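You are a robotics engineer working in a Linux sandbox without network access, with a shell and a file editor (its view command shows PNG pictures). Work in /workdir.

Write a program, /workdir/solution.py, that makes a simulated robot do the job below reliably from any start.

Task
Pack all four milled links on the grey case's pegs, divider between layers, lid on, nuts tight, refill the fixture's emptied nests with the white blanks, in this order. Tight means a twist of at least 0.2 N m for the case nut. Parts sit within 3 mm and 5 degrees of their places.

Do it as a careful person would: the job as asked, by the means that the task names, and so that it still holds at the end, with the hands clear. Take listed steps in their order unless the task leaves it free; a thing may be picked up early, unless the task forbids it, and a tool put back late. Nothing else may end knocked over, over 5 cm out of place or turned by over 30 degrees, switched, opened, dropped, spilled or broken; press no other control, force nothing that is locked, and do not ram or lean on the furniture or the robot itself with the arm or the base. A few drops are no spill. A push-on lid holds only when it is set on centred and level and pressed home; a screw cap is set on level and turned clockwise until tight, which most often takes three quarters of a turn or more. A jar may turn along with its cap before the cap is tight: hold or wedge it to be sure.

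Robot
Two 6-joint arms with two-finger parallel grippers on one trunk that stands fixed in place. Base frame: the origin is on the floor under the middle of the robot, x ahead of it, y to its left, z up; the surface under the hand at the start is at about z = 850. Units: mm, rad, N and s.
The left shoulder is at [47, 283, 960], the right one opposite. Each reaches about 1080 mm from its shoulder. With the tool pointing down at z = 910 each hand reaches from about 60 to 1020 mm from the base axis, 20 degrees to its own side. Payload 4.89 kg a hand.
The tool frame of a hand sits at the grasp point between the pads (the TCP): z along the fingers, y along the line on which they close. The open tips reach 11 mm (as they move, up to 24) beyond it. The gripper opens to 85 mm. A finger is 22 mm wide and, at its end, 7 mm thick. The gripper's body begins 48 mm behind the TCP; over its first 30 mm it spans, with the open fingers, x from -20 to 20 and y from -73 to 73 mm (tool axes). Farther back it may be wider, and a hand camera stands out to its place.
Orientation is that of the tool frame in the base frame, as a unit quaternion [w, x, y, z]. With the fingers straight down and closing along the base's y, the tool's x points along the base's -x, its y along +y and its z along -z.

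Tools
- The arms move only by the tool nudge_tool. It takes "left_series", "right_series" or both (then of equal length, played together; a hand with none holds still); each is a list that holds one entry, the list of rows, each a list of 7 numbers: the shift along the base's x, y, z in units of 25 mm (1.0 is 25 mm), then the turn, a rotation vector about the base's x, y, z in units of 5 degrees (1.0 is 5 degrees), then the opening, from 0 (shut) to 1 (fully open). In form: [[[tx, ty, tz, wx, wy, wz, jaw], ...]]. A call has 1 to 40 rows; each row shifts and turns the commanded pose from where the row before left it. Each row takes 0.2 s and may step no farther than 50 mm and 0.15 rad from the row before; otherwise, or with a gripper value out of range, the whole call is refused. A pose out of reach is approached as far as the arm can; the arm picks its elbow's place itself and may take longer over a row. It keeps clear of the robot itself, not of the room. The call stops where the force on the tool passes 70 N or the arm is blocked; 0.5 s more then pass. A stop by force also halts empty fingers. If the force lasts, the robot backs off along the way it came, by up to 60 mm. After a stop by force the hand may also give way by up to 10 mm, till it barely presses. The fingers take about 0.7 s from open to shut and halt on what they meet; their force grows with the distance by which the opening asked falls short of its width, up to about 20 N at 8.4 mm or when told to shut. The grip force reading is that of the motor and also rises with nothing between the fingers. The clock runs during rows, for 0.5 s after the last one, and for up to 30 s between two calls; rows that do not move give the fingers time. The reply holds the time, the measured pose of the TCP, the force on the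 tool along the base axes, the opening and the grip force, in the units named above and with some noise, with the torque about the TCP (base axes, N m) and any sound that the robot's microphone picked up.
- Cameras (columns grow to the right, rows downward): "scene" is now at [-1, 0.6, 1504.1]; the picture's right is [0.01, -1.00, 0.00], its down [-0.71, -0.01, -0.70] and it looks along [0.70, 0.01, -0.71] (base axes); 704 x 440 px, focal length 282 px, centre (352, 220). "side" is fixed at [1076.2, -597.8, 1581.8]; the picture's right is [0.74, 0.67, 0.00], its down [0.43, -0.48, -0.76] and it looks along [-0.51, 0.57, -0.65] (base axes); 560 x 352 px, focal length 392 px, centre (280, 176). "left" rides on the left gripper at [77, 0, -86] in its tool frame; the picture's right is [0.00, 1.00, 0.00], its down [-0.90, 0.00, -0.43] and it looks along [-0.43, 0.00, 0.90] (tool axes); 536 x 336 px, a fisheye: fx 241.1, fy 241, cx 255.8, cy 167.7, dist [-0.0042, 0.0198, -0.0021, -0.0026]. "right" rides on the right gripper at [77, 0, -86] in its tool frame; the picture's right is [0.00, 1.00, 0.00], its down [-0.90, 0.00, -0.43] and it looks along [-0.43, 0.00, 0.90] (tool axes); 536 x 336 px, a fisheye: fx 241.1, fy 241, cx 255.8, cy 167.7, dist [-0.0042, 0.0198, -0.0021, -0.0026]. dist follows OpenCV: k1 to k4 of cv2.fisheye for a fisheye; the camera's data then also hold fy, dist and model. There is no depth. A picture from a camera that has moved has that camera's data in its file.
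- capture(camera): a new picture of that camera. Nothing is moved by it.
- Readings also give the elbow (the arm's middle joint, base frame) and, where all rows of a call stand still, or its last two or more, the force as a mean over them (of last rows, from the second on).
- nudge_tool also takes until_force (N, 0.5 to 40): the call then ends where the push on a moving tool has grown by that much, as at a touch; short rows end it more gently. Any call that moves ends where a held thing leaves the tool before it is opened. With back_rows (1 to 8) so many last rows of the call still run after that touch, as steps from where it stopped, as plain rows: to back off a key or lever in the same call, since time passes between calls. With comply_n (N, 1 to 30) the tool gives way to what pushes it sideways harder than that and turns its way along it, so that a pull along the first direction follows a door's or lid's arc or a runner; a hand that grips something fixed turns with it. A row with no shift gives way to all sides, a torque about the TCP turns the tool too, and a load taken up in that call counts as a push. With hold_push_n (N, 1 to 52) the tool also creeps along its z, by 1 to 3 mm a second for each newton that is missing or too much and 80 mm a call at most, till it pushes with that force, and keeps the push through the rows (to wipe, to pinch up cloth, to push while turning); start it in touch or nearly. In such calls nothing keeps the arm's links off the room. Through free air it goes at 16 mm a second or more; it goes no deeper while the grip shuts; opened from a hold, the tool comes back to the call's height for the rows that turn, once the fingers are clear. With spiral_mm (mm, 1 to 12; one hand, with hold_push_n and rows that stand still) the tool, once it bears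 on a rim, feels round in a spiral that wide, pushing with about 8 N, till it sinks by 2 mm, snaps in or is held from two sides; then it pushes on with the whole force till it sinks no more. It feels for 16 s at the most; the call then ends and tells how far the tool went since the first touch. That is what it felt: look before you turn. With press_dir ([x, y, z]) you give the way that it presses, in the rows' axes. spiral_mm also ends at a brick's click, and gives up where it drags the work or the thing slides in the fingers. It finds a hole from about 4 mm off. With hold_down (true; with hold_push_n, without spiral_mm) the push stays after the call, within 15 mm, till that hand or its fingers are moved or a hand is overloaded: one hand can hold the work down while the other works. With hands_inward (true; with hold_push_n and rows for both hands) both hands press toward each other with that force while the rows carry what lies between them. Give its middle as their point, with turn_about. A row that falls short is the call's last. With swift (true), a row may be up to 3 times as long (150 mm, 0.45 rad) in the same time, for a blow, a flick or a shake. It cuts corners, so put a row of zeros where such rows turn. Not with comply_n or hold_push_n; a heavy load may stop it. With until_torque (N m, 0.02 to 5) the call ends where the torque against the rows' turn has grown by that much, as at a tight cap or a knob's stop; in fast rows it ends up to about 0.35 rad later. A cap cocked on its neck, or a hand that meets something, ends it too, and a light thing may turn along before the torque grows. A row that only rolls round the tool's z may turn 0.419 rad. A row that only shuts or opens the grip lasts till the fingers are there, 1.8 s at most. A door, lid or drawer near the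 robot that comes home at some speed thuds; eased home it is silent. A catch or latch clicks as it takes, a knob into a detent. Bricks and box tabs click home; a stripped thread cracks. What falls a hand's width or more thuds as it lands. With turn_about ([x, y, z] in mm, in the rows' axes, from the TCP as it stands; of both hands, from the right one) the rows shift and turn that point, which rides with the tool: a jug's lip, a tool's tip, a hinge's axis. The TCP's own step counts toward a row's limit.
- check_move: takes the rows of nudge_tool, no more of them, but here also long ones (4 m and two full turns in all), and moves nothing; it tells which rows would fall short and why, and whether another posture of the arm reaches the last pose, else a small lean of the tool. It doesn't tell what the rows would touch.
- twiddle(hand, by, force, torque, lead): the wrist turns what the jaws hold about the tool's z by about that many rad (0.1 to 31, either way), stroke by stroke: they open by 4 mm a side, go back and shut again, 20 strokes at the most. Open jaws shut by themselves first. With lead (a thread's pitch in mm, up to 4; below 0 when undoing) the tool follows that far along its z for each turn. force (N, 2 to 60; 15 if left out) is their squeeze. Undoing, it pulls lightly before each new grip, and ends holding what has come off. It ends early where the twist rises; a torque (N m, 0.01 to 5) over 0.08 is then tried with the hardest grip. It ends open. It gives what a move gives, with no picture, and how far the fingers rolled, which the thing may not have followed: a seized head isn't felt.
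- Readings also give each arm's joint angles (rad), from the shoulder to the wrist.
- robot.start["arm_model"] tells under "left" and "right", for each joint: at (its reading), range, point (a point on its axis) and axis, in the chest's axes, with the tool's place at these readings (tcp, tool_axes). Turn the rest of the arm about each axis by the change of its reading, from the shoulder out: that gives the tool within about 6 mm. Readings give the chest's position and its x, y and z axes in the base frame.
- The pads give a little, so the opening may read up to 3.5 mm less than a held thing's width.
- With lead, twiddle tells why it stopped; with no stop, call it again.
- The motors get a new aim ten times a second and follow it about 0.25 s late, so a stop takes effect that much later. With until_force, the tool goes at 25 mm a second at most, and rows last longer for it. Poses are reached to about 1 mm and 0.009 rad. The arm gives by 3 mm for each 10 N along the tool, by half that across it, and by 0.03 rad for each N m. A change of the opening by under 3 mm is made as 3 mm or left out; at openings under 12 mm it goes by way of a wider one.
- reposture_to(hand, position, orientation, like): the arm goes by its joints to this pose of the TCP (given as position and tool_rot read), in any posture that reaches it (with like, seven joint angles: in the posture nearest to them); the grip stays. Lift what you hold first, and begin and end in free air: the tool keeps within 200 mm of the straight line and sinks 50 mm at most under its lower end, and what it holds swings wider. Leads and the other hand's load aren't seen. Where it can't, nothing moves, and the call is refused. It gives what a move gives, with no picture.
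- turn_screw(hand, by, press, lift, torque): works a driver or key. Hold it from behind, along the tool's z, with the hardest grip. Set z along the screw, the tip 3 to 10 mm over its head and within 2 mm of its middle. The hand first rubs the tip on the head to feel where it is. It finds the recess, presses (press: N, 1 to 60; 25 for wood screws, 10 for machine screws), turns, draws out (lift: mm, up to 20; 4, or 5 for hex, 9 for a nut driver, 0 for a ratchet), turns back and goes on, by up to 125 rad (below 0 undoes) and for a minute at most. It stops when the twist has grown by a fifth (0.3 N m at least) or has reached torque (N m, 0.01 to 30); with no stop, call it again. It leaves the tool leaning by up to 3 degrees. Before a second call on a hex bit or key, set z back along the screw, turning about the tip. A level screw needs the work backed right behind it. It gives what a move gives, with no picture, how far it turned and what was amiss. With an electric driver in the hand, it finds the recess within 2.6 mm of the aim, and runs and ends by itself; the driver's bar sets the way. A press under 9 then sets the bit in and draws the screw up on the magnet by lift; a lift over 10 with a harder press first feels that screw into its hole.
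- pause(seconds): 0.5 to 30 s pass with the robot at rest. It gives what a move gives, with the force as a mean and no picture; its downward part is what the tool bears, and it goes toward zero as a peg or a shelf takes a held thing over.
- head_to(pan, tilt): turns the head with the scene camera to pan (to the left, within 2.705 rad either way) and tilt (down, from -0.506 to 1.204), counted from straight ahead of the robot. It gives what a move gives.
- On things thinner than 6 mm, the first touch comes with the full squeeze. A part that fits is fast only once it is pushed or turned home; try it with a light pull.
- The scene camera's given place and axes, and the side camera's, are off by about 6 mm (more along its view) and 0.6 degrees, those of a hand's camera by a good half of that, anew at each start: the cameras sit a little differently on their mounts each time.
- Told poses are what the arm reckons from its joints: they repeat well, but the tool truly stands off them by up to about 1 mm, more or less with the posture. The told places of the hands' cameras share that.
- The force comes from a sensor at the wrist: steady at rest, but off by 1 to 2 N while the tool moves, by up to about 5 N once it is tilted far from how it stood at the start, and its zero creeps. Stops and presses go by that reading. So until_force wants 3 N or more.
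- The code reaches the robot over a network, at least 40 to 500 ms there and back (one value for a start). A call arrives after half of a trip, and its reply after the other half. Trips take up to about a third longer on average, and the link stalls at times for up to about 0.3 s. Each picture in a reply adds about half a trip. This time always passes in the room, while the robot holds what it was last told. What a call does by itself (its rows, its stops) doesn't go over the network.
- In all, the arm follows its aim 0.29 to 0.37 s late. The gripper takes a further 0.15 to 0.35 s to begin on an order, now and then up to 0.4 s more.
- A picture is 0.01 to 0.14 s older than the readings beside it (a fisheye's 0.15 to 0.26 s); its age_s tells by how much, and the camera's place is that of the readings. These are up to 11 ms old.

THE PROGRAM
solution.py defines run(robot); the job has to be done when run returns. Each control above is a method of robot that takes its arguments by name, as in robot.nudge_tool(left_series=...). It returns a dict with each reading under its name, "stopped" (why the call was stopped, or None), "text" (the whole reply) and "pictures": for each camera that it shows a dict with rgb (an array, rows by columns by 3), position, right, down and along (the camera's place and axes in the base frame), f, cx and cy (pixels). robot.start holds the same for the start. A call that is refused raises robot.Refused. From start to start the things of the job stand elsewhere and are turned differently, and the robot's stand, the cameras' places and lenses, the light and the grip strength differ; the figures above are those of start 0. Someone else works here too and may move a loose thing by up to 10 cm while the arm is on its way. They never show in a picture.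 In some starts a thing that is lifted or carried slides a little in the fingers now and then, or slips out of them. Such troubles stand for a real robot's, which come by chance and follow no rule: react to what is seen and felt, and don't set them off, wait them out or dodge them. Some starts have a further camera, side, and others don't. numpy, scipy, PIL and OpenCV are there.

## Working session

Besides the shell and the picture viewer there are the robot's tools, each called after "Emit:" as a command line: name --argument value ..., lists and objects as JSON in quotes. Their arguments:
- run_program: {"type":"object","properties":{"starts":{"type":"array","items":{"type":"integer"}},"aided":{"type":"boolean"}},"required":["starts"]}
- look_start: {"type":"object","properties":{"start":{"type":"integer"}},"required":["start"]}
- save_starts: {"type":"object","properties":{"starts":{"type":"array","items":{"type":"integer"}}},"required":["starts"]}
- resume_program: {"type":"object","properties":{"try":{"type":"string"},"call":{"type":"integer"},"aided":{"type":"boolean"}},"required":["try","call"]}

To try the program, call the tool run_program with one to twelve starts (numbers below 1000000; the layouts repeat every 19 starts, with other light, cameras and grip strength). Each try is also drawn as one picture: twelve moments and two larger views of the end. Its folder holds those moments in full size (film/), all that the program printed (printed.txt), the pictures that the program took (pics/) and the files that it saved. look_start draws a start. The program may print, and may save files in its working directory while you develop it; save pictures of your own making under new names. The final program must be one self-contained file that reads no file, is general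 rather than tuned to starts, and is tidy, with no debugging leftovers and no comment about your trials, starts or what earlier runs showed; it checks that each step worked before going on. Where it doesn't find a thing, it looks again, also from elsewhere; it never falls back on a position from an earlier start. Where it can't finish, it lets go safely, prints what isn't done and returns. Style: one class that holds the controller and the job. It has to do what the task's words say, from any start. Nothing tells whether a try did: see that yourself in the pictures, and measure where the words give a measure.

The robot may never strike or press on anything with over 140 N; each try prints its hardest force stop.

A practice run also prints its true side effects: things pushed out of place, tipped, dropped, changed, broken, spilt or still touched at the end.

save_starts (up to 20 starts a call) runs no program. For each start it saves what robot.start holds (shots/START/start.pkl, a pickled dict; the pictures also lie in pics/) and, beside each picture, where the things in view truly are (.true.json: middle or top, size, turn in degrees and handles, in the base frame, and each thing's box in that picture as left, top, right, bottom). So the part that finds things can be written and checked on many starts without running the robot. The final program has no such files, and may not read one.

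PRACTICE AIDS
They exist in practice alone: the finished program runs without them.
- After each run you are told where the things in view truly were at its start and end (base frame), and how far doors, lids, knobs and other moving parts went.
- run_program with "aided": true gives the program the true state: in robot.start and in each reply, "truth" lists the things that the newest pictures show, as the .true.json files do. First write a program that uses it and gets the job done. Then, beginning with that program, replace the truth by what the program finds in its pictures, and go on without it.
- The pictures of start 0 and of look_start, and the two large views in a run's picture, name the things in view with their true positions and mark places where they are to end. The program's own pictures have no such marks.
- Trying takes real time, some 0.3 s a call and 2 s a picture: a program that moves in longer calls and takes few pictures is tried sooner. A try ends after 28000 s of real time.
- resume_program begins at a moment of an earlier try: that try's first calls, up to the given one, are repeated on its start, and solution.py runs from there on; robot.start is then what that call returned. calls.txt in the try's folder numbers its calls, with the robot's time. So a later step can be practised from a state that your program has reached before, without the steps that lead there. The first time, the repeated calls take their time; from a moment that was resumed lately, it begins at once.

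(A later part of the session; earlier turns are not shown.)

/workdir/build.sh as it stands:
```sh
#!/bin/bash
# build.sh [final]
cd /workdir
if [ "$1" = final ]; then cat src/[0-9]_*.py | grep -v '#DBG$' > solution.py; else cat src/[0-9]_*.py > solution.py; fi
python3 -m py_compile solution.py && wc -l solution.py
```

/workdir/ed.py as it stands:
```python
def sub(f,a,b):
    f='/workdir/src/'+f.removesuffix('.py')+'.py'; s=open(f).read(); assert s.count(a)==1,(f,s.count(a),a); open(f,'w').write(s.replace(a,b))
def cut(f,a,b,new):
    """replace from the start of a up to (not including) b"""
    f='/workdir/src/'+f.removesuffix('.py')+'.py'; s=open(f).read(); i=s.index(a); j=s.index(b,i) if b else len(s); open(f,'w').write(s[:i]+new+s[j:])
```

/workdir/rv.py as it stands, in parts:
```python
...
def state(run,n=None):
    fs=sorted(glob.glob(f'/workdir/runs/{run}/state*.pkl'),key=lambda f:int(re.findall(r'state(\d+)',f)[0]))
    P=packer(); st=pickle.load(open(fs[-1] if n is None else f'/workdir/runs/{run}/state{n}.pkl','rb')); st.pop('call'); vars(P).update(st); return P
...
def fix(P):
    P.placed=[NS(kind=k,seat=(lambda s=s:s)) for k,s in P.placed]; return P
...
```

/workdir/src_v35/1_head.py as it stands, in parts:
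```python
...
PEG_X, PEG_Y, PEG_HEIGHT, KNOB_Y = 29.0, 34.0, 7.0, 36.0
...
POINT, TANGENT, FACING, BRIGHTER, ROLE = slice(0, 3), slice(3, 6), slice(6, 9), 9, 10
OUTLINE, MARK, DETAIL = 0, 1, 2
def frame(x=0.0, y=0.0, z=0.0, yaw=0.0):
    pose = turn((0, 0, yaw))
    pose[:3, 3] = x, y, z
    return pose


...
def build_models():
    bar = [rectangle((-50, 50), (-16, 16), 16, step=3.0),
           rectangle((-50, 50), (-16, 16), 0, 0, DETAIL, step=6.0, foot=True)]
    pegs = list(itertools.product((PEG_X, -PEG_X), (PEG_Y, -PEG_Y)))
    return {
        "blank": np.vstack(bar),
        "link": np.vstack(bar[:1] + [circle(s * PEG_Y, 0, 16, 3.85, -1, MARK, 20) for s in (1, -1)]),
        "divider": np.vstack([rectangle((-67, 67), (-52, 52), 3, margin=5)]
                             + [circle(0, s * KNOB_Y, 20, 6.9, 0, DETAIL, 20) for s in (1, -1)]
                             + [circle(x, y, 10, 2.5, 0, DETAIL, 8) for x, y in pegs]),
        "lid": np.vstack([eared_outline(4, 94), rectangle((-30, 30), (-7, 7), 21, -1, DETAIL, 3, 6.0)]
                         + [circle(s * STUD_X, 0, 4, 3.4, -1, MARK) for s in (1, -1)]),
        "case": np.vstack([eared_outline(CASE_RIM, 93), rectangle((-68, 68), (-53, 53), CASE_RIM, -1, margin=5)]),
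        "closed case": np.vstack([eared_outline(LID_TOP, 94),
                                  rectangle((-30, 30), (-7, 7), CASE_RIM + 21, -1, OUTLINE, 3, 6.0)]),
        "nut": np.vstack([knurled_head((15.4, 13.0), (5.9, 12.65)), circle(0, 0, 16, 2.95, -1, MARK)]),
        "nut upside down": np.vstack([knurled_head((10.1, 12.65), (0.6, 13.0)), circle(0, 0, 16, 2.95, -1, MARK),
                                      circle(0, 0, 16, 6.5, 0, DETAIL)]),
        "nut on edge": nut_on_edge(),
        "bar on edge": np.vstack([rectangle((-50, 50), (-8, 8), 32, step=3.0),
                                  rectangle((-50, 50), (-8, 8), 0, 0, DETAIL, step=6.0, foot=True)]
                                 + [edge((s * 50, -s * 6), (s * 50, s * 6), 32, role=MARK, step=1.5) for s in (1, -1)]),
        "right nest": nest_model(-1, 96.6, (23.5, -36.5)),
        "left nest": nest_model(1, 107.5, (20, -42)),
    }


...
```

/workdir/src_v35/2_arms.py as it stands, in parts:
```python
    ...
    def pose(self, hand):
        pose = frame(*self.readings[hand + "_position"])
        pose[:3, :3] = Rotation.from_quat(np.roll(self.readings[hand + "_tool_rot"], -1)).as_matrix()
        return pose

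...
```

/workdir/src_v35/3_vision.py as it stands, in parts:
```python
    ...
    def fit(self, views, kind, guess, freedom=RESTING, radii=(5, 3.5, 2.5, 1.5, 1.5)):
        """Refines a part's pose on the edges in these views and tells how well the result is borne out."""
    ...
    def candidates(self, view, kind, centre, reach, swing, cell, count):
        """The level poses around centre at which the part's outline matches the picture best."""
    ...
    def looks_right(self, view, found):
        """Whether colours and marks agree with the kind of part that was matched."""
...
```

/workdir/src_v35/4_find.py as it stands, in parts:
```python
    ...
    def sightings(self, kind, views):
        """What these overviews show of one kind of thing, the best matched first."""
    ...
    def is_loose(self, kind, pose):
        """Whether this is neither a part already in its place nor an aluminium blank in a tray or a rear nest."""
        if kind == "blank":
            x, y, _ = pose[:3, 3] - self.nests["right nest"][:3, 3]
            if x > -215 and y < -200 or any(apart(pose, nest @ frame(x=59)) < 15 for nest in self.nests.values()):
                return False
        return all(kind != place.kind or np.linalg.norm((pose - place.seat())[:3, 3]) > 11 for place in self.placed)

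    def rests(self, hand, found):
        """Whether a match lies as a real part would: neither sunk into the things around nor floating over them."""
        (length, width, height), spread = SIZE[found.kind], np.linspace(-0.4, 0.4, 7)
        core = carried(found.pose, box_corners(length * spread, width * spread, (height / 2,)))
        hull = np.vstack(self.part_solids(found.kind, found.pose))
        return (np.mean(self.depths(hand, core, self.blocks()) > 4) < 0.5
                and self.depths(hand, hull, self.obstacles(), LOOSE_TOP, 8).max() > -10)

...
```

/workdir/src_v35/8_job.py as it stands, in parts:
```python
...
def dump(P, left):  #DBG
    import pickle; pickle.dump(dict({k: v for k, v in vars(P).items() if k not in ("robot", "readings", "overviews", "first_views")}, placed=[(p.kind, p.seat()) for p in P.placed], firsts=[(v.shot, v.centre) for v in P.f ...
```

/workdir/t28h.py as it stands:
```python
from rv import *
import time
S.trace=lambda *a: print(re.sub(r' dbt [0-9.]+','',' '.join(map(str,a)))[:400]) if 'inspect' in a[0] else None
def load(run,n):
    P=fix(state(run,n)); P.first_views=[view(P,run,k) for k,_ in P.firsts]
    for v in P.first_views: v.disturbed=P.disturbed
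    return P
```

```bash
cd /workdir && python3 - <<'E'
import json,glob
for run,a,b in (('035_start139',160,215),('035_start141',290,420)):
    calls=[l.split() for l in open(f'runs/{run}/calls.txt')]
    fs=sorted(glob.glob(f'runs/{run}/pics/*.json')); fs=[f for f in fs if not f.split('/')[-1].startswith('000')]
    it=iter(fs); t0=0; out=[]
    for c in calls:
        n,t=int(c[0]),float(c[1])
        if c[3]=='capture':
            f=next(it); j=json.load(open(f))
            if a<=n<=b: out.append(f"\n{n}:CAP {f.split('/')[-1]} {[round(x) for x in j['position']]}")
        elif a<=n<=b: out.append(f"{n}:{t-t0:.1f}")
        t0=t
    print(run,' '.join(out))
E
cat > solution.py <<'E'
def run(robot):
    print(robot.start["text"][:1500])
    robot.capture(camera="scene"); robot.capture(camera="left")
    try: robot.capture(camera="side")
    except robot.Refused as e: print(e)
E
```

```text
035_start139 160:1.7 161:1.9 162:2.3 
163:CAP 198_left.json [727, 10, 1069] 164:5.7 165:3.7 
166:CAP 202_right.json [585, -177, 1061] 167:3.7 
168:CAP 204_right.json [585, -176, 1020] 169:2.9 170:2.5 171:2.3 172:2.1 173:0.9 174:1.4 175:1.5 176:2.1 
177:CAP 214_right.json [566, -217, 1048] 178:2.5 
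179:CAP 216_right.json [616, -136, 1039] 180:8.5 181:1.7 182:3.7 183:2.3 184:2.0 185:1.3 186:4.1 187:3.3 188:1.7 189:1.8 190:1.3 191:4.1 192:4.0 
193:CAP 232_left.json [389, 0, 1061] 194:4.2 
195:CAP 234_left.json [417, -27, 1020] 196:2.3 197:2.5 198:2.5 199:2.0 200:1.3 201:5.6 
202:CAP 242_left.json [756, 58, 1061] 203:2.0 204:1.5 205:1.5 206:1.5 207:1.5 208:2.4 209:1.6 210:1.7 211:2.3 
212:CAP 252_left.json [755, 0, 1061] 213:5.1 
214:CAP 254_left.json [510, -35, 1033] 215:3.3
035_start141 290:2.9 
291:CAP 336_left.json [496, -95, 993] 292:2.3 293:2.3 294:1.7 295:1.9 296:1.4 297:4.2 298:3.5 
299:CAP 344_right.json [528, -134, 1076] 300:2.2 
301:CAP 347_right.json [577, -54, 1067] 302:2.4 
303:CAP 349_right.json [574, -96, 1081] 304:2.2 
305:CAP 351_right.json [623, -16, 1072] 306:3.8 307:1.5 308:3.7 309:1.5 310:1.8 311:1.3 312:0.6 313:1.0 314:1.1 315:1.8 
316:CAP 362_right.json [574, -97, 1081] 317:2.2 
318:CAP 364_right.json [624, -16, 1071] 319:5.2 320:4.1 
321:CAP 368_left.json [558, -23, 1047] 322:2.2 
323:CAP 370_left.json [608, 57, 1077] 324:3.8 325:2.1 326:3.5 327:1.4 328:1.9 329:1.1 330:2.2 331:1.3 332:2.9 
333:CAP 380_left.json [414, -33, 1048] 334:2.2 
335:CAP 382_left.json [463, 47, 1039] 336:2.4 
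337:CAP 384_left.json [457, -31, 1047] 338:2.2 
339:CAP 386_left.json [507, 49, 1039] 340:3.2 341:2.1 342:3.5 343:1.4 344:1.9 345:1.1 346:3.8 347:2.9 348:1.2 349:1.7 350:1.1 351:2.4 352:1.5 353:2.9 354:2.3 355:1.8 356:1.1 357:3.9 358:3.0 359:1.9 360:1.7 361:1.3 362:3.9 363:1.4 364:2.9 365:2.3 366:1.9 367:1.0 368:3.9 369:3.1 370:1.5 371:1.6 372:1.3 373:3.0 
374:CAP 423_left.json [366, -76, 1036] 375:3.8 
376:CAP 425_left.json [290, -2, 994] 377:1.7 378:2.3 379:1.6 380:1.9 381:1.0 382:4.1 
383:CAP 433_left.json [625, -166, 1040] 384:1.5 385:1.2 386:1.3 387:1.3 388:1.4 389:1.1 390:1.3 391:1.4 392:1.4 393:1.9 394:1.3 395:2.2 
396:CAP 446_left.json [625, -202, 1035] 397:1.8 
398:CAP 448_left.json [626, -201, 1042] 399:1.9 400:2.2 401:4.1 402:1.6 403:1.9 404:1.8 405:1.5 406:4.0 407:4.0 408:3.6 409:3.8 410:3.7 411:3.7 412:3.8 413:3.6 414:3.8 415:3.6 416:3.9 417:3.7 418:3.6 419:3.7 420:4.0
```

Emit:
resume_program --try "035_start139" --call 397

```text
start 139: the program ran to its end; ended at 945 s after 3 calls; force stops 1, the hardest at 100 N; side effects: none; picture: runs/037_start139/film.png
truly, at the start (base frame, mm): milled link middle [906.0, 151.0, 935.0], turned 0.0 degrees; milled link middle [906.0, 507.0, 935.0], turned 0.0 degrees; milled link middle [738.0, -300.0, 862.0], turned -2.0 degrees; milled link middle [806.0, -300.0, 862.0], turned 3.0 degrees; case divider middle [622.0, 182.0, 860.0], turned 90.0 degrees; case lid middle [613.0, -175.0, 861.0], turned 91.0 degrees; case nut middle [586.0, -34.0, 858.0], turned -4.0 degrees; case nut middle [608.0, 27.0, 858.0], turned -46.0 degrees; white blank middle [606.0, 302.0, 858.0], turned 106.0 degrees; white blank middle [598.0, 378.0, 858.0], turned 92.0 degrees
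truly, at the end (base frame, mm): case lid middle [757.0, 26.0, 904.0], turned 0.0 degrees; case nut middle [839.0, 25.0, 905.0], turned 75.0 degrees; case nut middle [675.0, 26.0, 905.0], turned 32.0 degrees; white blank middle [906.0, 151.0, 935.0], turned 180.0 degrees; white blank middle [598.0, 378.0, 858.0], turned 92.0 degrees
truly, parts that move: vise screw turns from 0 (shut) to 1080 (open) degrees: 0 at the start, 0 to 0 on the way, 0 at the end; sliding jaw slides from -1 (shut) to 12 (open) mm: 0.1 at the start, 0.1 to 0.1 on the way, 0.1 at the end; spindle guard turns from 0 (shut) to 100 (open) degrees: 0 at the start, 0 to 0 on the way, 0 at the end
t: 942.5
left_position: [348.2, -340.6, 965.5]
left_tool_rot: [-0.062, -0.532, 0.838, -0.102]
left_wrist_force: [-1.3, -1.1, 0.2]
left_torque: [0.02, -0.08, 0.06]
left_gripper_width: 85.2
left_grasp_force: 0.0
left_joint angles: [1.007, 0.695, 0.0, 1.15, 2.051, 1.447, 2.15]
left_elbow: [200.0, 186.9, 1286.1]
right_position: [340.2, -418.2, 1079.6]
right_tool_rot: [0.007, 0.04, 0.999, 0.015]
right_wrist_force: [0.1, 1.0, 0.2]
right_torque: [-0.15, -0.03, 0.04]
right_gripper_width: 84.8
right_grasp_force: 0.0
right_joint angles: [-0.525, -0.628, 0.0, 2.154, 1.522, 1.539, -0.445]
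right_elbow: [-151.7, -287.9, 1303.9]
left joints allow a turn about the tool's z of: [5.061, -0.873]
chest position: [0.6, 0.3, 960.1]
chest axes: [[1.0, 0.0009, -0.0001], [-0.0009, 1.0, 0.0001], [0.0001, -0.0001, 1.0]]
head pan, tilt: [-0.007, 0.744]
stops so far: 1, the hardest at 100 N
stopped in row 4 (right hand): the force on the tool passed its limit at 100 N (the readings are from after the stop) (hand on the other arm); the commanded pose is now the measured one
```

Emit:
resume_program --try "035_start139" --call 174

```text
start 139: the program ran to its end; ended at 377 s after 3 calls; force stops 0; side effects: none; picture: runs/038_start139/film.png
truly, at the start (base frame, mm): milled link middle [906.0, 151.0, 935.0], turned 0.0 degrees; milled link middle [906.0, 507.0, 935.0], turned 0.0 degrees; milled link middle [738.0, -300.0, 862.0], turned -2.0 degrees; milled link middle [806.0, -300.0, 862.0], turned 3.0 degrees; case divider middle [622.0, 182.0, 860.0], turned 90.0 degrees; case lid middle [613.0, -175.0, 861.0], turned 91.0 degrees; case nut middle [586.0, -34.0, 858.0], turned -4.0 degrees; case nut middle [608.0, 27.0, 858.0], turned -46.0 degrees; white blank middle [606.0, 302.0, 858.0], turned 106.0 degrees; white blank middle [598.0, 378.0, 858.0], turned 92.0 degrees
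truly, at the end (base frame, mm): milled link middle [786.0, 24.0, 881.0], turned 0.0 degrees; milled link middle [728.0, 24.0, 881.0], turned 180.0 degrees; case divider middle [756.0, 25.0, 880.0], turned 180.0 degrees; case lid middle [612.0, -186.0, 861.0], turned 91.0 degrees; case nut middle [586.0, -34.0, 858.0], turned -4.0 degrees; case nut middle [608.0, 27.0, 858.0], turned -46.0 degrees; white blank middle [606.0, 302.0, 858.0], turned 106.0 degrees; white blank middle [598.0, 378.0, 858.0], turned 92.0 degrees; aluminium blank middle [738.0, -130.0, 862.0], turned 2.0 degrees; aluminium blank middle [806.0, -127.0, 862.0], turned -3.0 degrees; tray for blanks middle [845.0, -130.0, 861.0], turned 0.0 degrees; link case middle [755.0, 25.0, 879.0], turned 0.0 degrees; aluminium blank middle [874.0, -130.0, 862.0], turned 1.0 degrees; tray for milled parts middle [845.0, -300.0, 861.0], turned 0.0 degrees; chip brush middle [820.0, -415.0, 858.0], turned 0.0 degrees; rubber mallet middle [830.0, -495.0, 879.0], turned 0.0 degrees
truly, parts that move: vise screw turns from 0 (shut) to 1080 (open) degrees: 0 at the start, 0 to 0 on the way, 0 at the end; sliding jaw slides from -1 (shut) to 12 (open) mm: 0.1 at the start, 0.1 to 0.1 on the way, 0.1 at the end; spindle guard turns from 0 (shut) to 100 (open) degrees: 0 at the start, 0 to 0 on the way, 0 at the end
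t: 374.6
left_position: [330.3, 430.2, 1080.0]
left_tool_rot: [-0.001, -0.002, 1.0, 0.002]
left_wrist_force: [0.2, -0.4, -0.6]
left_torque: [0.06, 0.03, 0.0]
left_gripper_width: 85.2
left_grasp_force: 0.0
left_joint angles: [-0.552, -0.646, 0.0, 2.159, 1.513, 1.574, -0.55]
left_elbow: [-154.0, 279.9, 1299.1]
right_position: [617.9, -175.7, 901.6]
right_tool_rot: [-0.22, -0.007, 0.976, -0.002]
right_wrist_force: [1.2, -0.7, 0.1]
right_torque: [0.05, 0.12, -0.04]
right_gripper_width: 0.0
right_grasp_force: 32.0
right_joint angles: [0.164, 0.599, 0.0, 1.36, 1.518, 1.506, 0.136]
right_elbow: [295.3, -373.9, 1310.9]
right joints allow a turn about the tool's z of: [2.793, -3.142]
chest position: [0.0, -0.1, 960.0]
chest axes: [[1.0, 0.0, 0.0], [0.0, 1.0, 0.0], [0.0, 0.0, 1.0]]
head pan, tilt: [-0.007, 0.744]
```

Emit:
resume_program --try "035_start141" --call 313

```text
start 141: the program ran to its end; ended at 650 s after 3 calls; force stops 0; side effects: none; picture: runs/039_start141/film.png
truly, at the start (base frame, mm): milled link middle [856.0, 1.0, 935.0], turned 0.0 degrees; milled link middle [856.0, 357.0, 935.0], turned 0.0 degrees; milled link middle [688.0, -450.0, 862.0], turned -2.0 degrees; milled link middle [756.0, -450.0, 862.0], turned 3.0 degrees; case divider middle [532.0, 20.0, 860.0], turned 93.0 degrees; case lid middle [534.0, -307.0, 861.0], turned 88.0 degrees; case nut middle [493.0, -145.0, 858.0], turned 17.0 degrees; case nut middle [574.0, -95.0, 858.0], turned -7.0 degrees; white blank middle [573.0, 138.0, 858.0], turned 81.0 degrees; white blank middle [510.0, 217.0, 858.0], turned 65.0 degrees; aluminium blank middle [688.0, -280.0, 862.0], turned 2.0 degrees; link case middle [705.0, -125.0, 879.0], turned 0.0 degrees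; aluminium blank middle [756.0, -277.0, 862.0], turned -3.0 degrees; tray for blanks middle [795.0, -280.0, 861.0], turned 0.0 degrees; aluminium blank middle [824.0, -280.0, 862.0], turned 1.0 degrees
truly, at the end (base frame, mm): case lid middle [707.0, -125.0, 904.0], turned 0.0 degrees; case nut middle [788.0, -125.0, 905.0], turned -85.0 degrees; case nut middle [604.0, 17.0, 858.0], turned -81.0 degrees; white blank middle [573.0, 138.0, 858.0], turned 81.0 degrees; white blank middle [510.0, 217.0, 858.0], turned 65.0 degrees; link case middle [706.0, -125.0, 879.0], turned 0.0 degrees; aluminium blank middle [688.0, -280.0, 862.0], turned 2.0 degrees; aluminium blank middle [756.0, -277.0, 862.0], turned -3.0 degrees; tray for blanks middle [795.0, -280.0, 861.0], turned 0.0 degrees; aluminium blank middle [915.0, 1.0, 935.0], turned 0.0 degrees; aluminium blank middle [824.0, -280.0, 862.0], turned 1.0 degrees; four-nest fixture middle [866.0, 185.0, 922.0], turned 0.0 degrees; vise screw middle [949.0, 158.0, 883.0], turned to 0.0 degrees (shut 0.0, open 1080.0); tray for milled parts middle [795.0, -450.0, 861.0], turned 0.0 degrees
truly, parts that move: vise screw turns from 0 (shut) to 1080 (open) degrees: 0 at the start, 0 to 0 on the way, 0 at the end; sliding jaw slides from -1 (shut) to 12 (open) mm: 0.1 at the start, 0.1 to 0.1 on the way, 0.1 at the end; spindle guard turns from 0 (shut) to 100 (open) degrees: 0 at the start, 0 to 0 on the way, 0 at the end
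t: 648.8
left_position: [329.3, 429.4, 1080.0]
left_tool_rot: [-0.001, -0.002, 1.0, 0.001]
left_wrist_force: [-0.1, 0.0, -0.5]
left_torque: [0.0, -0.04, 0.0]
left_gripper_width: 85.2
left_grasp_force: 0.1
left_joint angles: [-0.553, -0.649, 0.0, 2.161, 1.511, 1.573, -0.548]
left_elbow: [-155.1, 278.8, 1297.9]
right_position: [619.1, -57.1, 938.4]
right_tool_rot: [0.023, 0.001, 1.0, 0.011]
right_wrist_force: [0.2, 0.2, 0.2]
right_torque: [0.0, 0.04, 0.01]
right_gripper_width: 0.0
right_grasp_force: 28.6
right_joint angles: [0.372, 0.452, 0.0, 1.56, 2.063, 1.567, 0.375]
right_elbow: [230.0, -346.2, 1342.1]
right joints allow a turn about the tool's z of: [2.618, -3.316]
chest position: [-0.0, 0.1, 959.9]
chest axes: [[1.0, 0.0, 0.0], [0.0, 1.0, 0.0], [0.0, 0.0, 1.0]]
head pan, tilt: [-0.051, 0.742]
```

Emit:
resume_program --try "035_start139" --call 173

```text
start 139: the program ran to its end; ended at 376 s after 3 calls; force stops 0; side effects: none; picture: runs/040_start139/film.png
truly, at the start (base frame, mm): milled link middle [906.0, 151.0, 935.0], turned 0.0 degrees; milled link middle [906.0, 507.0, 935.0], turned 0.0 degrees; milled link middle [738.0, -300.0, 862.0], turned -2.0 degrees; milled link middle [806.0, -300.0, 862.0], turned 3.0 degrees; case divider middle [622.0, 182.0, 860.0], turned 90.0 degrees; case lid middle [613.0, -175.0, 861.0], turned 91.0 degrees; case nut middle [586.0, -34.0, 858.0], turned -4.0 degrees; case nut middle [608.0, 27.0, 858.0], turned -46.0 degrees; white blank middle [606.0, 302.0, 858.0], turned 106.0 degrees; white blank middle [598.0, 378.0, 858.0], turned 92.0 degrees
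truly, at the end (base frame, mm): milled link middle [786.0, 24.0, 881.0], turned 0.0 degrees; milled link middle [728.0, 24.0, 881.0], turned 180.0 degrees; case divider middle [756.0, 25.0, 880.0], turned 180.0 degrees; case lid middle [612.0, -186.0, 861.0], turned 91.0 degrees; case nut middle [586.0, -34.0, 858.0], turned -4.0 degrees; case nut middle [608.0, 27.0, 858.0], turned -46.0 degrees; white blank middle [606.0, 302.0, 858.0], turned 106.0 degrees; white blank middle [598.0, 378.0, 858.0], turned 92.0 degrees; aluminium blank middle [738.0, -130.0, 862.0], turned 2.0 degrees; aluminium blank middle [806.0, -127.0, 862.0], turned -3.0 degrees; tray for blanks middle [845.0, -130.0, 861.0], turned 0.0 degrees; link case middle [755.0, 25.0, 879.0], turned 0.0 degrees; aluminium blank middle [874.0, -130.0, 862.0], turned 1.0 degrees; tray for milled parts middle [845.0, -300.0, 861.0], turned 0.0 degrees; chip brush middle [820.0, -415.0, 858.0], turned 0.0 degrees; rubber mallet middle [830.0, -495.0, 879.0], turned 0.0 degrees
truly, parts that move: vise screw turns from 0 (shut) to 1080 (open) degrees: 0 at the start, 0 to 0 on the way, 0 at the end; sliding jaw slides from -1 (shut) to 12 (open) mm: 0.1 at the start, 0.1 to 0.1 on the way, 0.1 at the end; spindle guard turns from 0 (shut) to 100 (open) degrees: 0 at the start, 0 to 0 on the way, 0 at the end
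t: 373.2
left_position: [330.2, 430.2, 1080.0]
left_tool_rot: [-0.001, -0.002, 1.0, 0.002]
left_wrist_force: [0.1, -0.3, -0.7]
left_torque: [0.04, 0.01, -0.01]
left_gripper_width: 85.2
left_grasp_force: 0.0
left_joint angles: [-0.552, -0.646, 0.0, 2.159, 1.513, 1.574, -0.55]
left_elbow: [-154.0, 279.9, 1299.1]
right_position: [617.8, -175.7, 903.9]
right_tool_rot: [-0.22, -0.007, 0.976, -0.002]
right_wrist_force: [1.0, -0.4, 0.9]
right_torque: [0.01, 0.04, -0.02]
right_gripper_width: 0.0
right_grasp_force: 13.3
right_joint angles: [0.164, 0.597, 0.0, 1.356, 1.515, 1.506, 0.136]
right_elbow: [295.3, -373.9, 1310.9]
right joints allow a turn about the tool's z of: [2.793, -3.142]
chest position: [0.0, -0.1, 960.0]
chest axes: [[1.0, 0.0, 0.0001], [0.0, 1.0, 0.0], [-0.0001, 0.0, 1.0]]
head pan, tilt: [-0.007, 0.744]
stopped in row 1 (right hand): the held thing left the tool; the commanded pose is now the measured one
```

```bash
cd /workdir && grep -h "left the" runs/0[23]*/log.txt | sed -E 's/.*(stopped in|stopped)/\1/' | sed -E 's/[0-9]+/N/g' | sort | uniq -c | sort -rn | head -5; grep -h -B1 "was stopped on its way\|did not reach" runs/0[23]*/log.txt | cut -c1-260 | head -40
```

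```text
     32 stopped in row N (left hand): the held thing left the tool; the commanded pose is now the measured one
     16 stopped in row N (right hand): the held thing left the tool; the commanded pose is now the measured one
      9    move right (N.N -N.N N.N y-N.N tN.N) -> (N.N -N.N N.N y-N.N tN.N) [N.N, -N.N, N.N] N.N the thing left the tool
      6    move right (N.N -N.N N.N y-N.N tN.N) -> (N.N -N.N N.N y-N.N tN.N) [N.N, N.N, N.N] N.N the thing left the tool
      6    move right (N.N -N.N N.N y-N.N tN.N) -> (N.N -N.N N.N y-N.N tN.N) [-N.N, -N.N, -N.N] N.N the thing left the tool
   move left (849.6 288.4 993.1 y-90.19 t25.41) -> (854.5 289.0 985.4 y-90.16 t25.16) [0.1, 1.2, 0.5] 0.0 stopped in row 1 (left hand): the held thing left the tool; the commanded pose is now the measured one
!!!!! SETBACK the left arm was stopped on its way call 278 (849.3 307.5 958.6 y-90.05 t0.73)
--
   move left (905.0 411.5 970.3 y-0.91 t1.38) -> (905.5 410.9 963.6 y-1.02 t1.90) [-0.6, 0.0, -0.2] 85.0 
!!!!! SETBACK the left arm was stopped on its way call 273 None
--
   move left (904.3 415.0 969.9 y-1.26 t1.53) -> (903.8 414.7 961.5 y-1.25 t2.09) [-0.6, 0.1, 0.2] 85.0 
!!!!! SETBACK the left arm was stopped on its way call 276 None
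--
   move left (905.4 416.6 970.3 y-1.02 t1.44) -> (905.6 415.8 959.9 y-1.02 t2.11) [-0.5, 0.0, 0.0] 85.0 
!!!!! SETBACK the left arm was stopped on its way call 279 None
--
   move left (907.0 430.9 969.6 y-0.34 t1.75) -> (907.5 432.0 952.0 y-0.58 t2.88) [0.2, 0.3, 17.8] 86.1 stopped in row 1 (left hand): the arm was blocked (forearm on something outside); the commanded pose is now the measured one
!!!!! SETBACK the left arm was stopped on its way call 282 None
--
   move left (892.4 429.4 968.2 y-0.15 t3.59) -> (892.2 428.6 953.8 y-0.38 t4.45) [0.9, -0.6, 3.0] 85.8 
!!!!! SETBACK the left arm was stopped on its way call 284 None
--
   move left (876.6 427.9 968.8 y0.07 t4.81) -> (875.1 430.6 951.2 y-0.43 t6.09) [3.5, 1.7, 8.8] 86.1 stopped in row 1 (left hand): the arm was blocked (forearm on something outside); the commanded pose is now the measured one
!!!!! SETBACK the left arm was stopped on its way call 286 None
--
   move left (905.5 414.2 970.0 y-0.92 t1.37) -> (905.7 413.6 963.7 y-0.91 t1.72) [-0.7, 0.0, 0.2] 85.0 
!!!!! SETBACK the left arm was stopped on its way call 289 None
--
   move left (905.2 415.5 969.9 y-0.80 t1.53) -> (904.9 414.7 962.0 y-0.91 t1.98) [-0.6, 0.0, 0.0] 85.0 
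!!!!! SETBACK the left arm was stopped on its way call 292 None
--
   move left (904.8 414.9 969.9 y-0.80 t1.20) -> (904.3 414.3 962.4 y-0.91 t1.67) [-0.6, -0.1, 0.1] 85.0 
!!!!! SETBACK the left arm was stopped on its way call 295 None
--
   move left (904.6 414.8 970.1 y-1.14 t1.23) -> (904.6 414.1 962.2 y-1.25 t1.70) [-0.4, 0.0, 0.4] 85.0 
!!!!! SETBACK the left arm was stopped on its way call 298 None
--
   move left (904.0 415.0 969.7 y-1.26 t1.39) -> (903.5 414.5 962.6 y-1.26 t1.85) [-0.6, -0.1, 0.0] 85.0 
!!!!! SETBACK the left arm was stopped on its way call 301 None
--
   move left (904.5 413.5 970.1 y-1.14 t1.34) -> (904.8 413.0 963.2 y-1.02 t1.67) [-0.5, 0.0, -0.1] 85.0 
!!!!! SETBACK the left arm was stopped on its way call 304 None
--
   move left (904.3 415.1 970.2 y-1.14 t1.31) -> (904.4 414.5 962.1 y-1.14 t1.87) [-0.2, -0.1, -0.1] 85.0 
```

```bash
cd /workdir && ./build.sh && cat dev.py | head -40; head -c 1500 boxes.txt; ls runs/037_start139/pics; python3 - <<'E'
import cv2,numpy as np,glob
fs=sorted(glob.glob('runs/037_start139/pics/*.png')); print(fs[-4:])
a=cv2.imread([f for f in fs if 'scene' in f][-1]); 
s=[f for f in fs if 'side' in f]
b=cv2.imread(s[-1]) if s else cv2.imread('start0/pics/000_side.png')
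a=cv2.resize(a,None,fx=1.6,fy=1.6); b=cv2.resize(b,(a.shape[1],int(b.shape[0]*a.shape[1]/b.shape[1])))
cv2.imwrite('v/a.png',np.vstack([a,b]))
E
```

```text
1535 solution.py
import pickle,glob,json,sys,os,cv2,numpy as np,importlib.util,types
def loadsol(files=None):
    src=''.join(open(f).read() for f in (files or sorted(glob.glob('/workdir/src/[0-9]_*.py'))))
    m=types.ModuleType('sol'); exec(compile(src,'sol','exec'),m.__dict__); return m
S=loadsol()
class FR:
    def __init__(s,st): s.start=st
def packer(st=None):
    return S.LinkPacker(FR(st or pickle.load(open('/workdir/shots/0/start.pkl','rb'))))
def pkl(P,f):
    d=pickle.load(open(f,'rb')); h=list(d['pictures'])[0]
    return P.view_of(h,d['pictures'][h],d['last'][h+'_gripper_width'])
def png(P,f,width=85.3):
    pic=json.load(open(f[:-4]+'.json')); pic['rgb']=cv2.imread(f)[:,:,::-1].copy(); pic['dist']=np.array(pic['dist'])
    told=np.eye(4); told[:3,:3]=np.array([pic['right'],pic['down'],pic['along']]).T; told[:3,3]=pic['position']
    return P.view_of('left' if 'left' in os.path.basename(f) else 'right',pic,told@np.linalg.inv(S.CAMERA_MOUNT@S.frame(0,.6,-.4)),width)
def draw(P,v,items=(),sc=2,mask=True,inside=None):
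    im=cv2.resize(v.lens['rgb'][:,:,::-1],None,fx=sc,fy=sc,interpolation=cv2.INTER_CUBIC)
    if mask:
        cs,_=cv2.findContours(cv2.resize(v.clear.astype(np.uint8),None,fx=sc,fy=sc,interpolation=0),cv2.RETR_LIST,1); cv2.drawContours(im,cs,-1,(255,0,255),1)
    for it in items:
        k,T=(it.kind,it.pose) if hasattr(it,'kind') else it
        M=P.visible_edges(v,S.MODELS[k],T)
        for u in P.project(v,S.carried(T,M[:,:3])): cv2.circle(im,tuple(((u*sc+(sc-1)/2)*16).astype(int)),14,(0,255,0),-1,cv2.LINE_AA,4)
    return im
def d(f): return f'{f.kind} {np.round(f.pose[:3,3],1)} yaw {S.yaw_of(f.pose):.2f} tilt {S.tilt_of(f.pose):.2f} sup {f.support:.2f} holes {f.marks:.2f} seen {f.seen:.2f} doubt {f.doubt:.2f}'
[((-24.4,-122),(90.5,489),55,77),
((-52,-44),(-39,53),50,93),
((-26,-68),(86,-50),77,97),
((16,-50),(43,-23),77,91),((16,10),(43,37),77,91),
((43,-50),(75,50),77,93),
((-39,-35),(-16,-21),77,91),((-39,29),(-16,43),77,91),
((-5,50),(5,75),77,95),
((-155,70),(-75,195),0,60),((-75,70),(-24,260),0,75),
((-52,312),(-39,409),50,93),((-26,406),(86,424),77,97),((16,362),(43,390),77,91),((16,300),(43,328),77,91),((-5,281),(5,306),77,95),
]
452_scene.json
452_scene.png
453_left.json
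453_left.png
454_side.json
454_side.png
['runs/037_start139/pics/452_scene.png', 'runs/037_start139/pics/453_left.png', 'runs/037_start139/pics/454_side.png']
```

View /workdir/v/a.png

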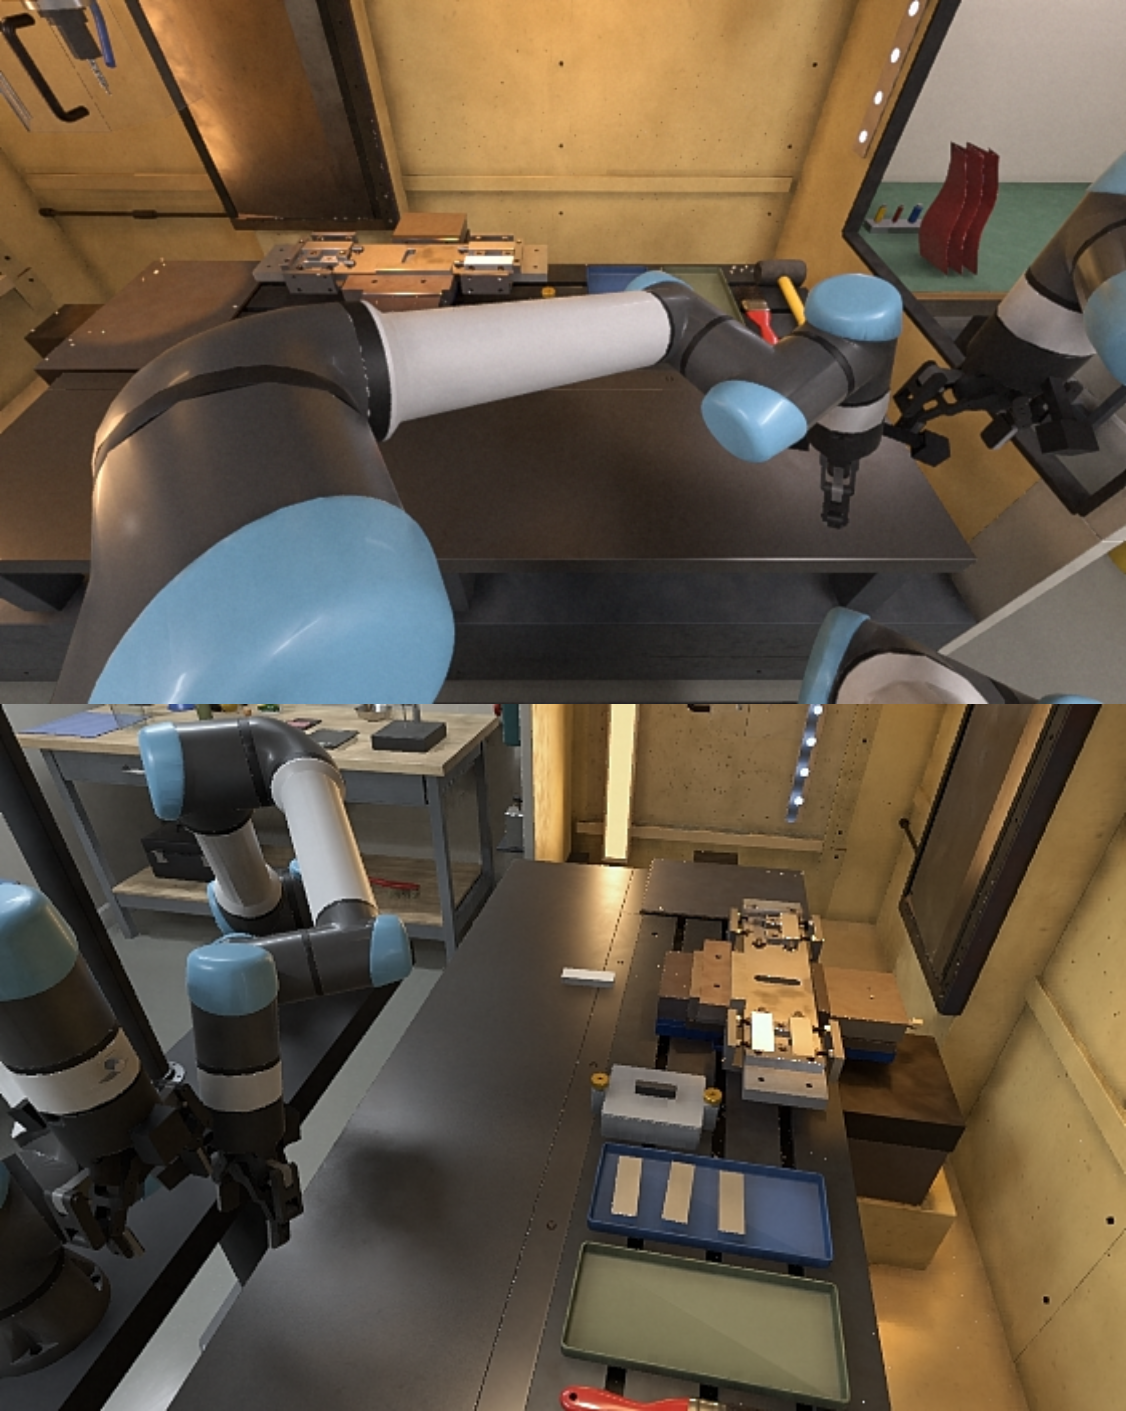

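```bash
cd /workdir && cat > t37.py <<'E'
from t28h import *
import sys
# overviews of 035_start139 with the state of 036_start139
P=fix(state('036_start139',10)); 
S.trace=lambda *a: None
for f,c in (('409_right',(520,-200)),('417_left',(520,200)),('431_left',(520,0)),('447_right',(450,-450)),('497_left',(450,420))):
    v=png(P,f'runs/035_start139/pics/{f}.png'); v.centre=c; v.disturbed=[]
    print(f); [print('   ',d(r)) for r in P.sightings('blank',[v])]
E
python3 t37.py
```

```text
409_right
    blank [ 333.2 -346.1  847.2] yaw -90.01 tilt 0.00 sup 0.61 holes 0.00 seen 1.00 doubt 0.90
    blank [ 333.6 -325.2  849.7] yaw -89.04 tilt 0.00 sup 0.60 holes 0.00 seen 1.00 doubt 0.65
417_left
    blank [300.7 234.2 848.2] yaw -88.71 tilt 0.00 sup 0.84 holes 0.00 seen 0.58 doubt 0.74
    blank [301.7 256.5 852.2] yaw -89.50 tilt 0.00 sup 0.82 holes 0.00 seen 0.60 doubt 0.78
    blank [334.1  -7.  847.7] yaw -89.65 tilt 0.00 sup 0.58 holes 0.00 seen 1.00 doubt 1.33
431_left
    blank [ 333.8 -118.9  849.7] yaw -90.24 tilt 0.00 sup 0.60 holes 0.00 seen 1.00 doubt 0.76
    blank [469.3 -33.8 847.7] yaw 34.23 tilt 0.00 sup 0.58 holes 0.00 seen 1.00 doubt 0.66
447_right
    blank [ 262.7 -483.4  850.6] yaw 2.03 tilt 0.00 sup 0.60 holes 0.00 seen 0.80 doubt 0.51
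    blank [ 328.3 -502.7  848.7] yaw -89.94 tilt 0.00 sup 0.56 holes 0.00 seen 1.00 doubt 0.60
    blank [ 262.3 -540.4  848.3] yaw 7.62 tilt 0.00 sup 0.58 holes 0.00 seen 0.85 doubt 0.55
497_left
    blank [594.9 378.4 852.3] yaw 2.45 tilt 0.03 sup 1.00 holes 0.00 seen 1.00 doubt 0.84
```

```bash
cd /workdir && cat > e1.py <<'E'
from ed import *
sub('1_head','''    pegs = list(itertools.product((PEG_X, -PEG_X), (PEG_Y, -PEG_Y)))
    return {
        "blank": np.vstack(bar),
''','''    blank = np.vstack(bar)
    blank[(np.abs(blank[:, 0]) == 50) & (blank[:, ROLE] == OUTLINE), ROLE] = MARK
    pegs = list(itertools.product((PEG_X, -PEG_X), (PEG_Y, -PEG_Y)))
    return {
        "blank": blank,
''')
E
python3 e1.py; cat > t38.py <<'E'
from t28h import *
S.trace=lambda *a: None
import sys
rows=[]
for run in [os.path.basename(r) for r in sorted(glob.glob('runs/027_*')+glob.glob('runs/026_*')+glob.glob('runs/036_*')+glob.glob('runs/034_*'))]:
    try: P=load(run,1)
    except Exception as e: print(run,e); continue
    txt=open(f'runs/{run}/log.txt').read()
    true=[np.array([float(m[1]),float(m[2])]) for m in re.finditer(r'pick look left False <blank \((\S+) (\S+)',txt)]
    for (k,c),v in zip(P.firsts,P.first_views):
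        v.centre=c
        centre=S.frame(*c,P.bench[v.hand])
        for cnt in (30,):
            g=P.candidates(v,'blank',centre,280,90,float(np.clip(max(np.linalg.norm(v.camera[:3,3]-centre[:3,3])/170,1.4),1,2.2)),cnt)
            for i,x in enumerate(g):
                f=P.fit([v],'blank',x,S.ON_UNKNOWN_LEVEL)
                if f.support>0.55 and f.seen>0.3 and f.doubt<4 and P.looks_right(v,f) and P.is_loose('blank',f.pose) and P.rests(v.hand,f):
                    ok=min(np.linalg.norm(f.pose[:2,3]-t) for t in true)<8
                    rows.append((run,k,i,ok,round(f.support,2),round(f.marks,2),round(f.seen,2),f.pose[:2,3].round(0)))
pickle.dump(rows,open('t38.pkl','wb'))
T=[r for r in rows if r[3]]; F=[r for r in rows if not r[3]]
print(len(T),len(F))
print('true rank',np.bincount([r[2] for r in T]))
print('true marks',np.percentile([r[5] for r in T],[0,2,5,10,25,50]).round(2))
print('false marks',np.percentile([r[5] for r in F],[25,50,75,90,95,100]).round(2))
for r in F:
    if r[5]>0.4: print('F',r)
for r in T:
    if r[5]<0.6 or r[2]>=10: print('T',r)
E
time python3 t38.py
```

```text
Traceback (most recent call last):
  File "/workdir/t38.py", line 18, in <module>
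    ok=min(np.linalg.norm(f.pose[:2,3]-t) for t in true)<8
       ~~~^^^^^^^^^^^^^^^^^^^^^^^^^^^^^^^^^^^^^^^^^^^^^^
ValueError: min() iterable argument is empty

real	0m17.903s
user	0m17.842s
sys	0m0.128s
```

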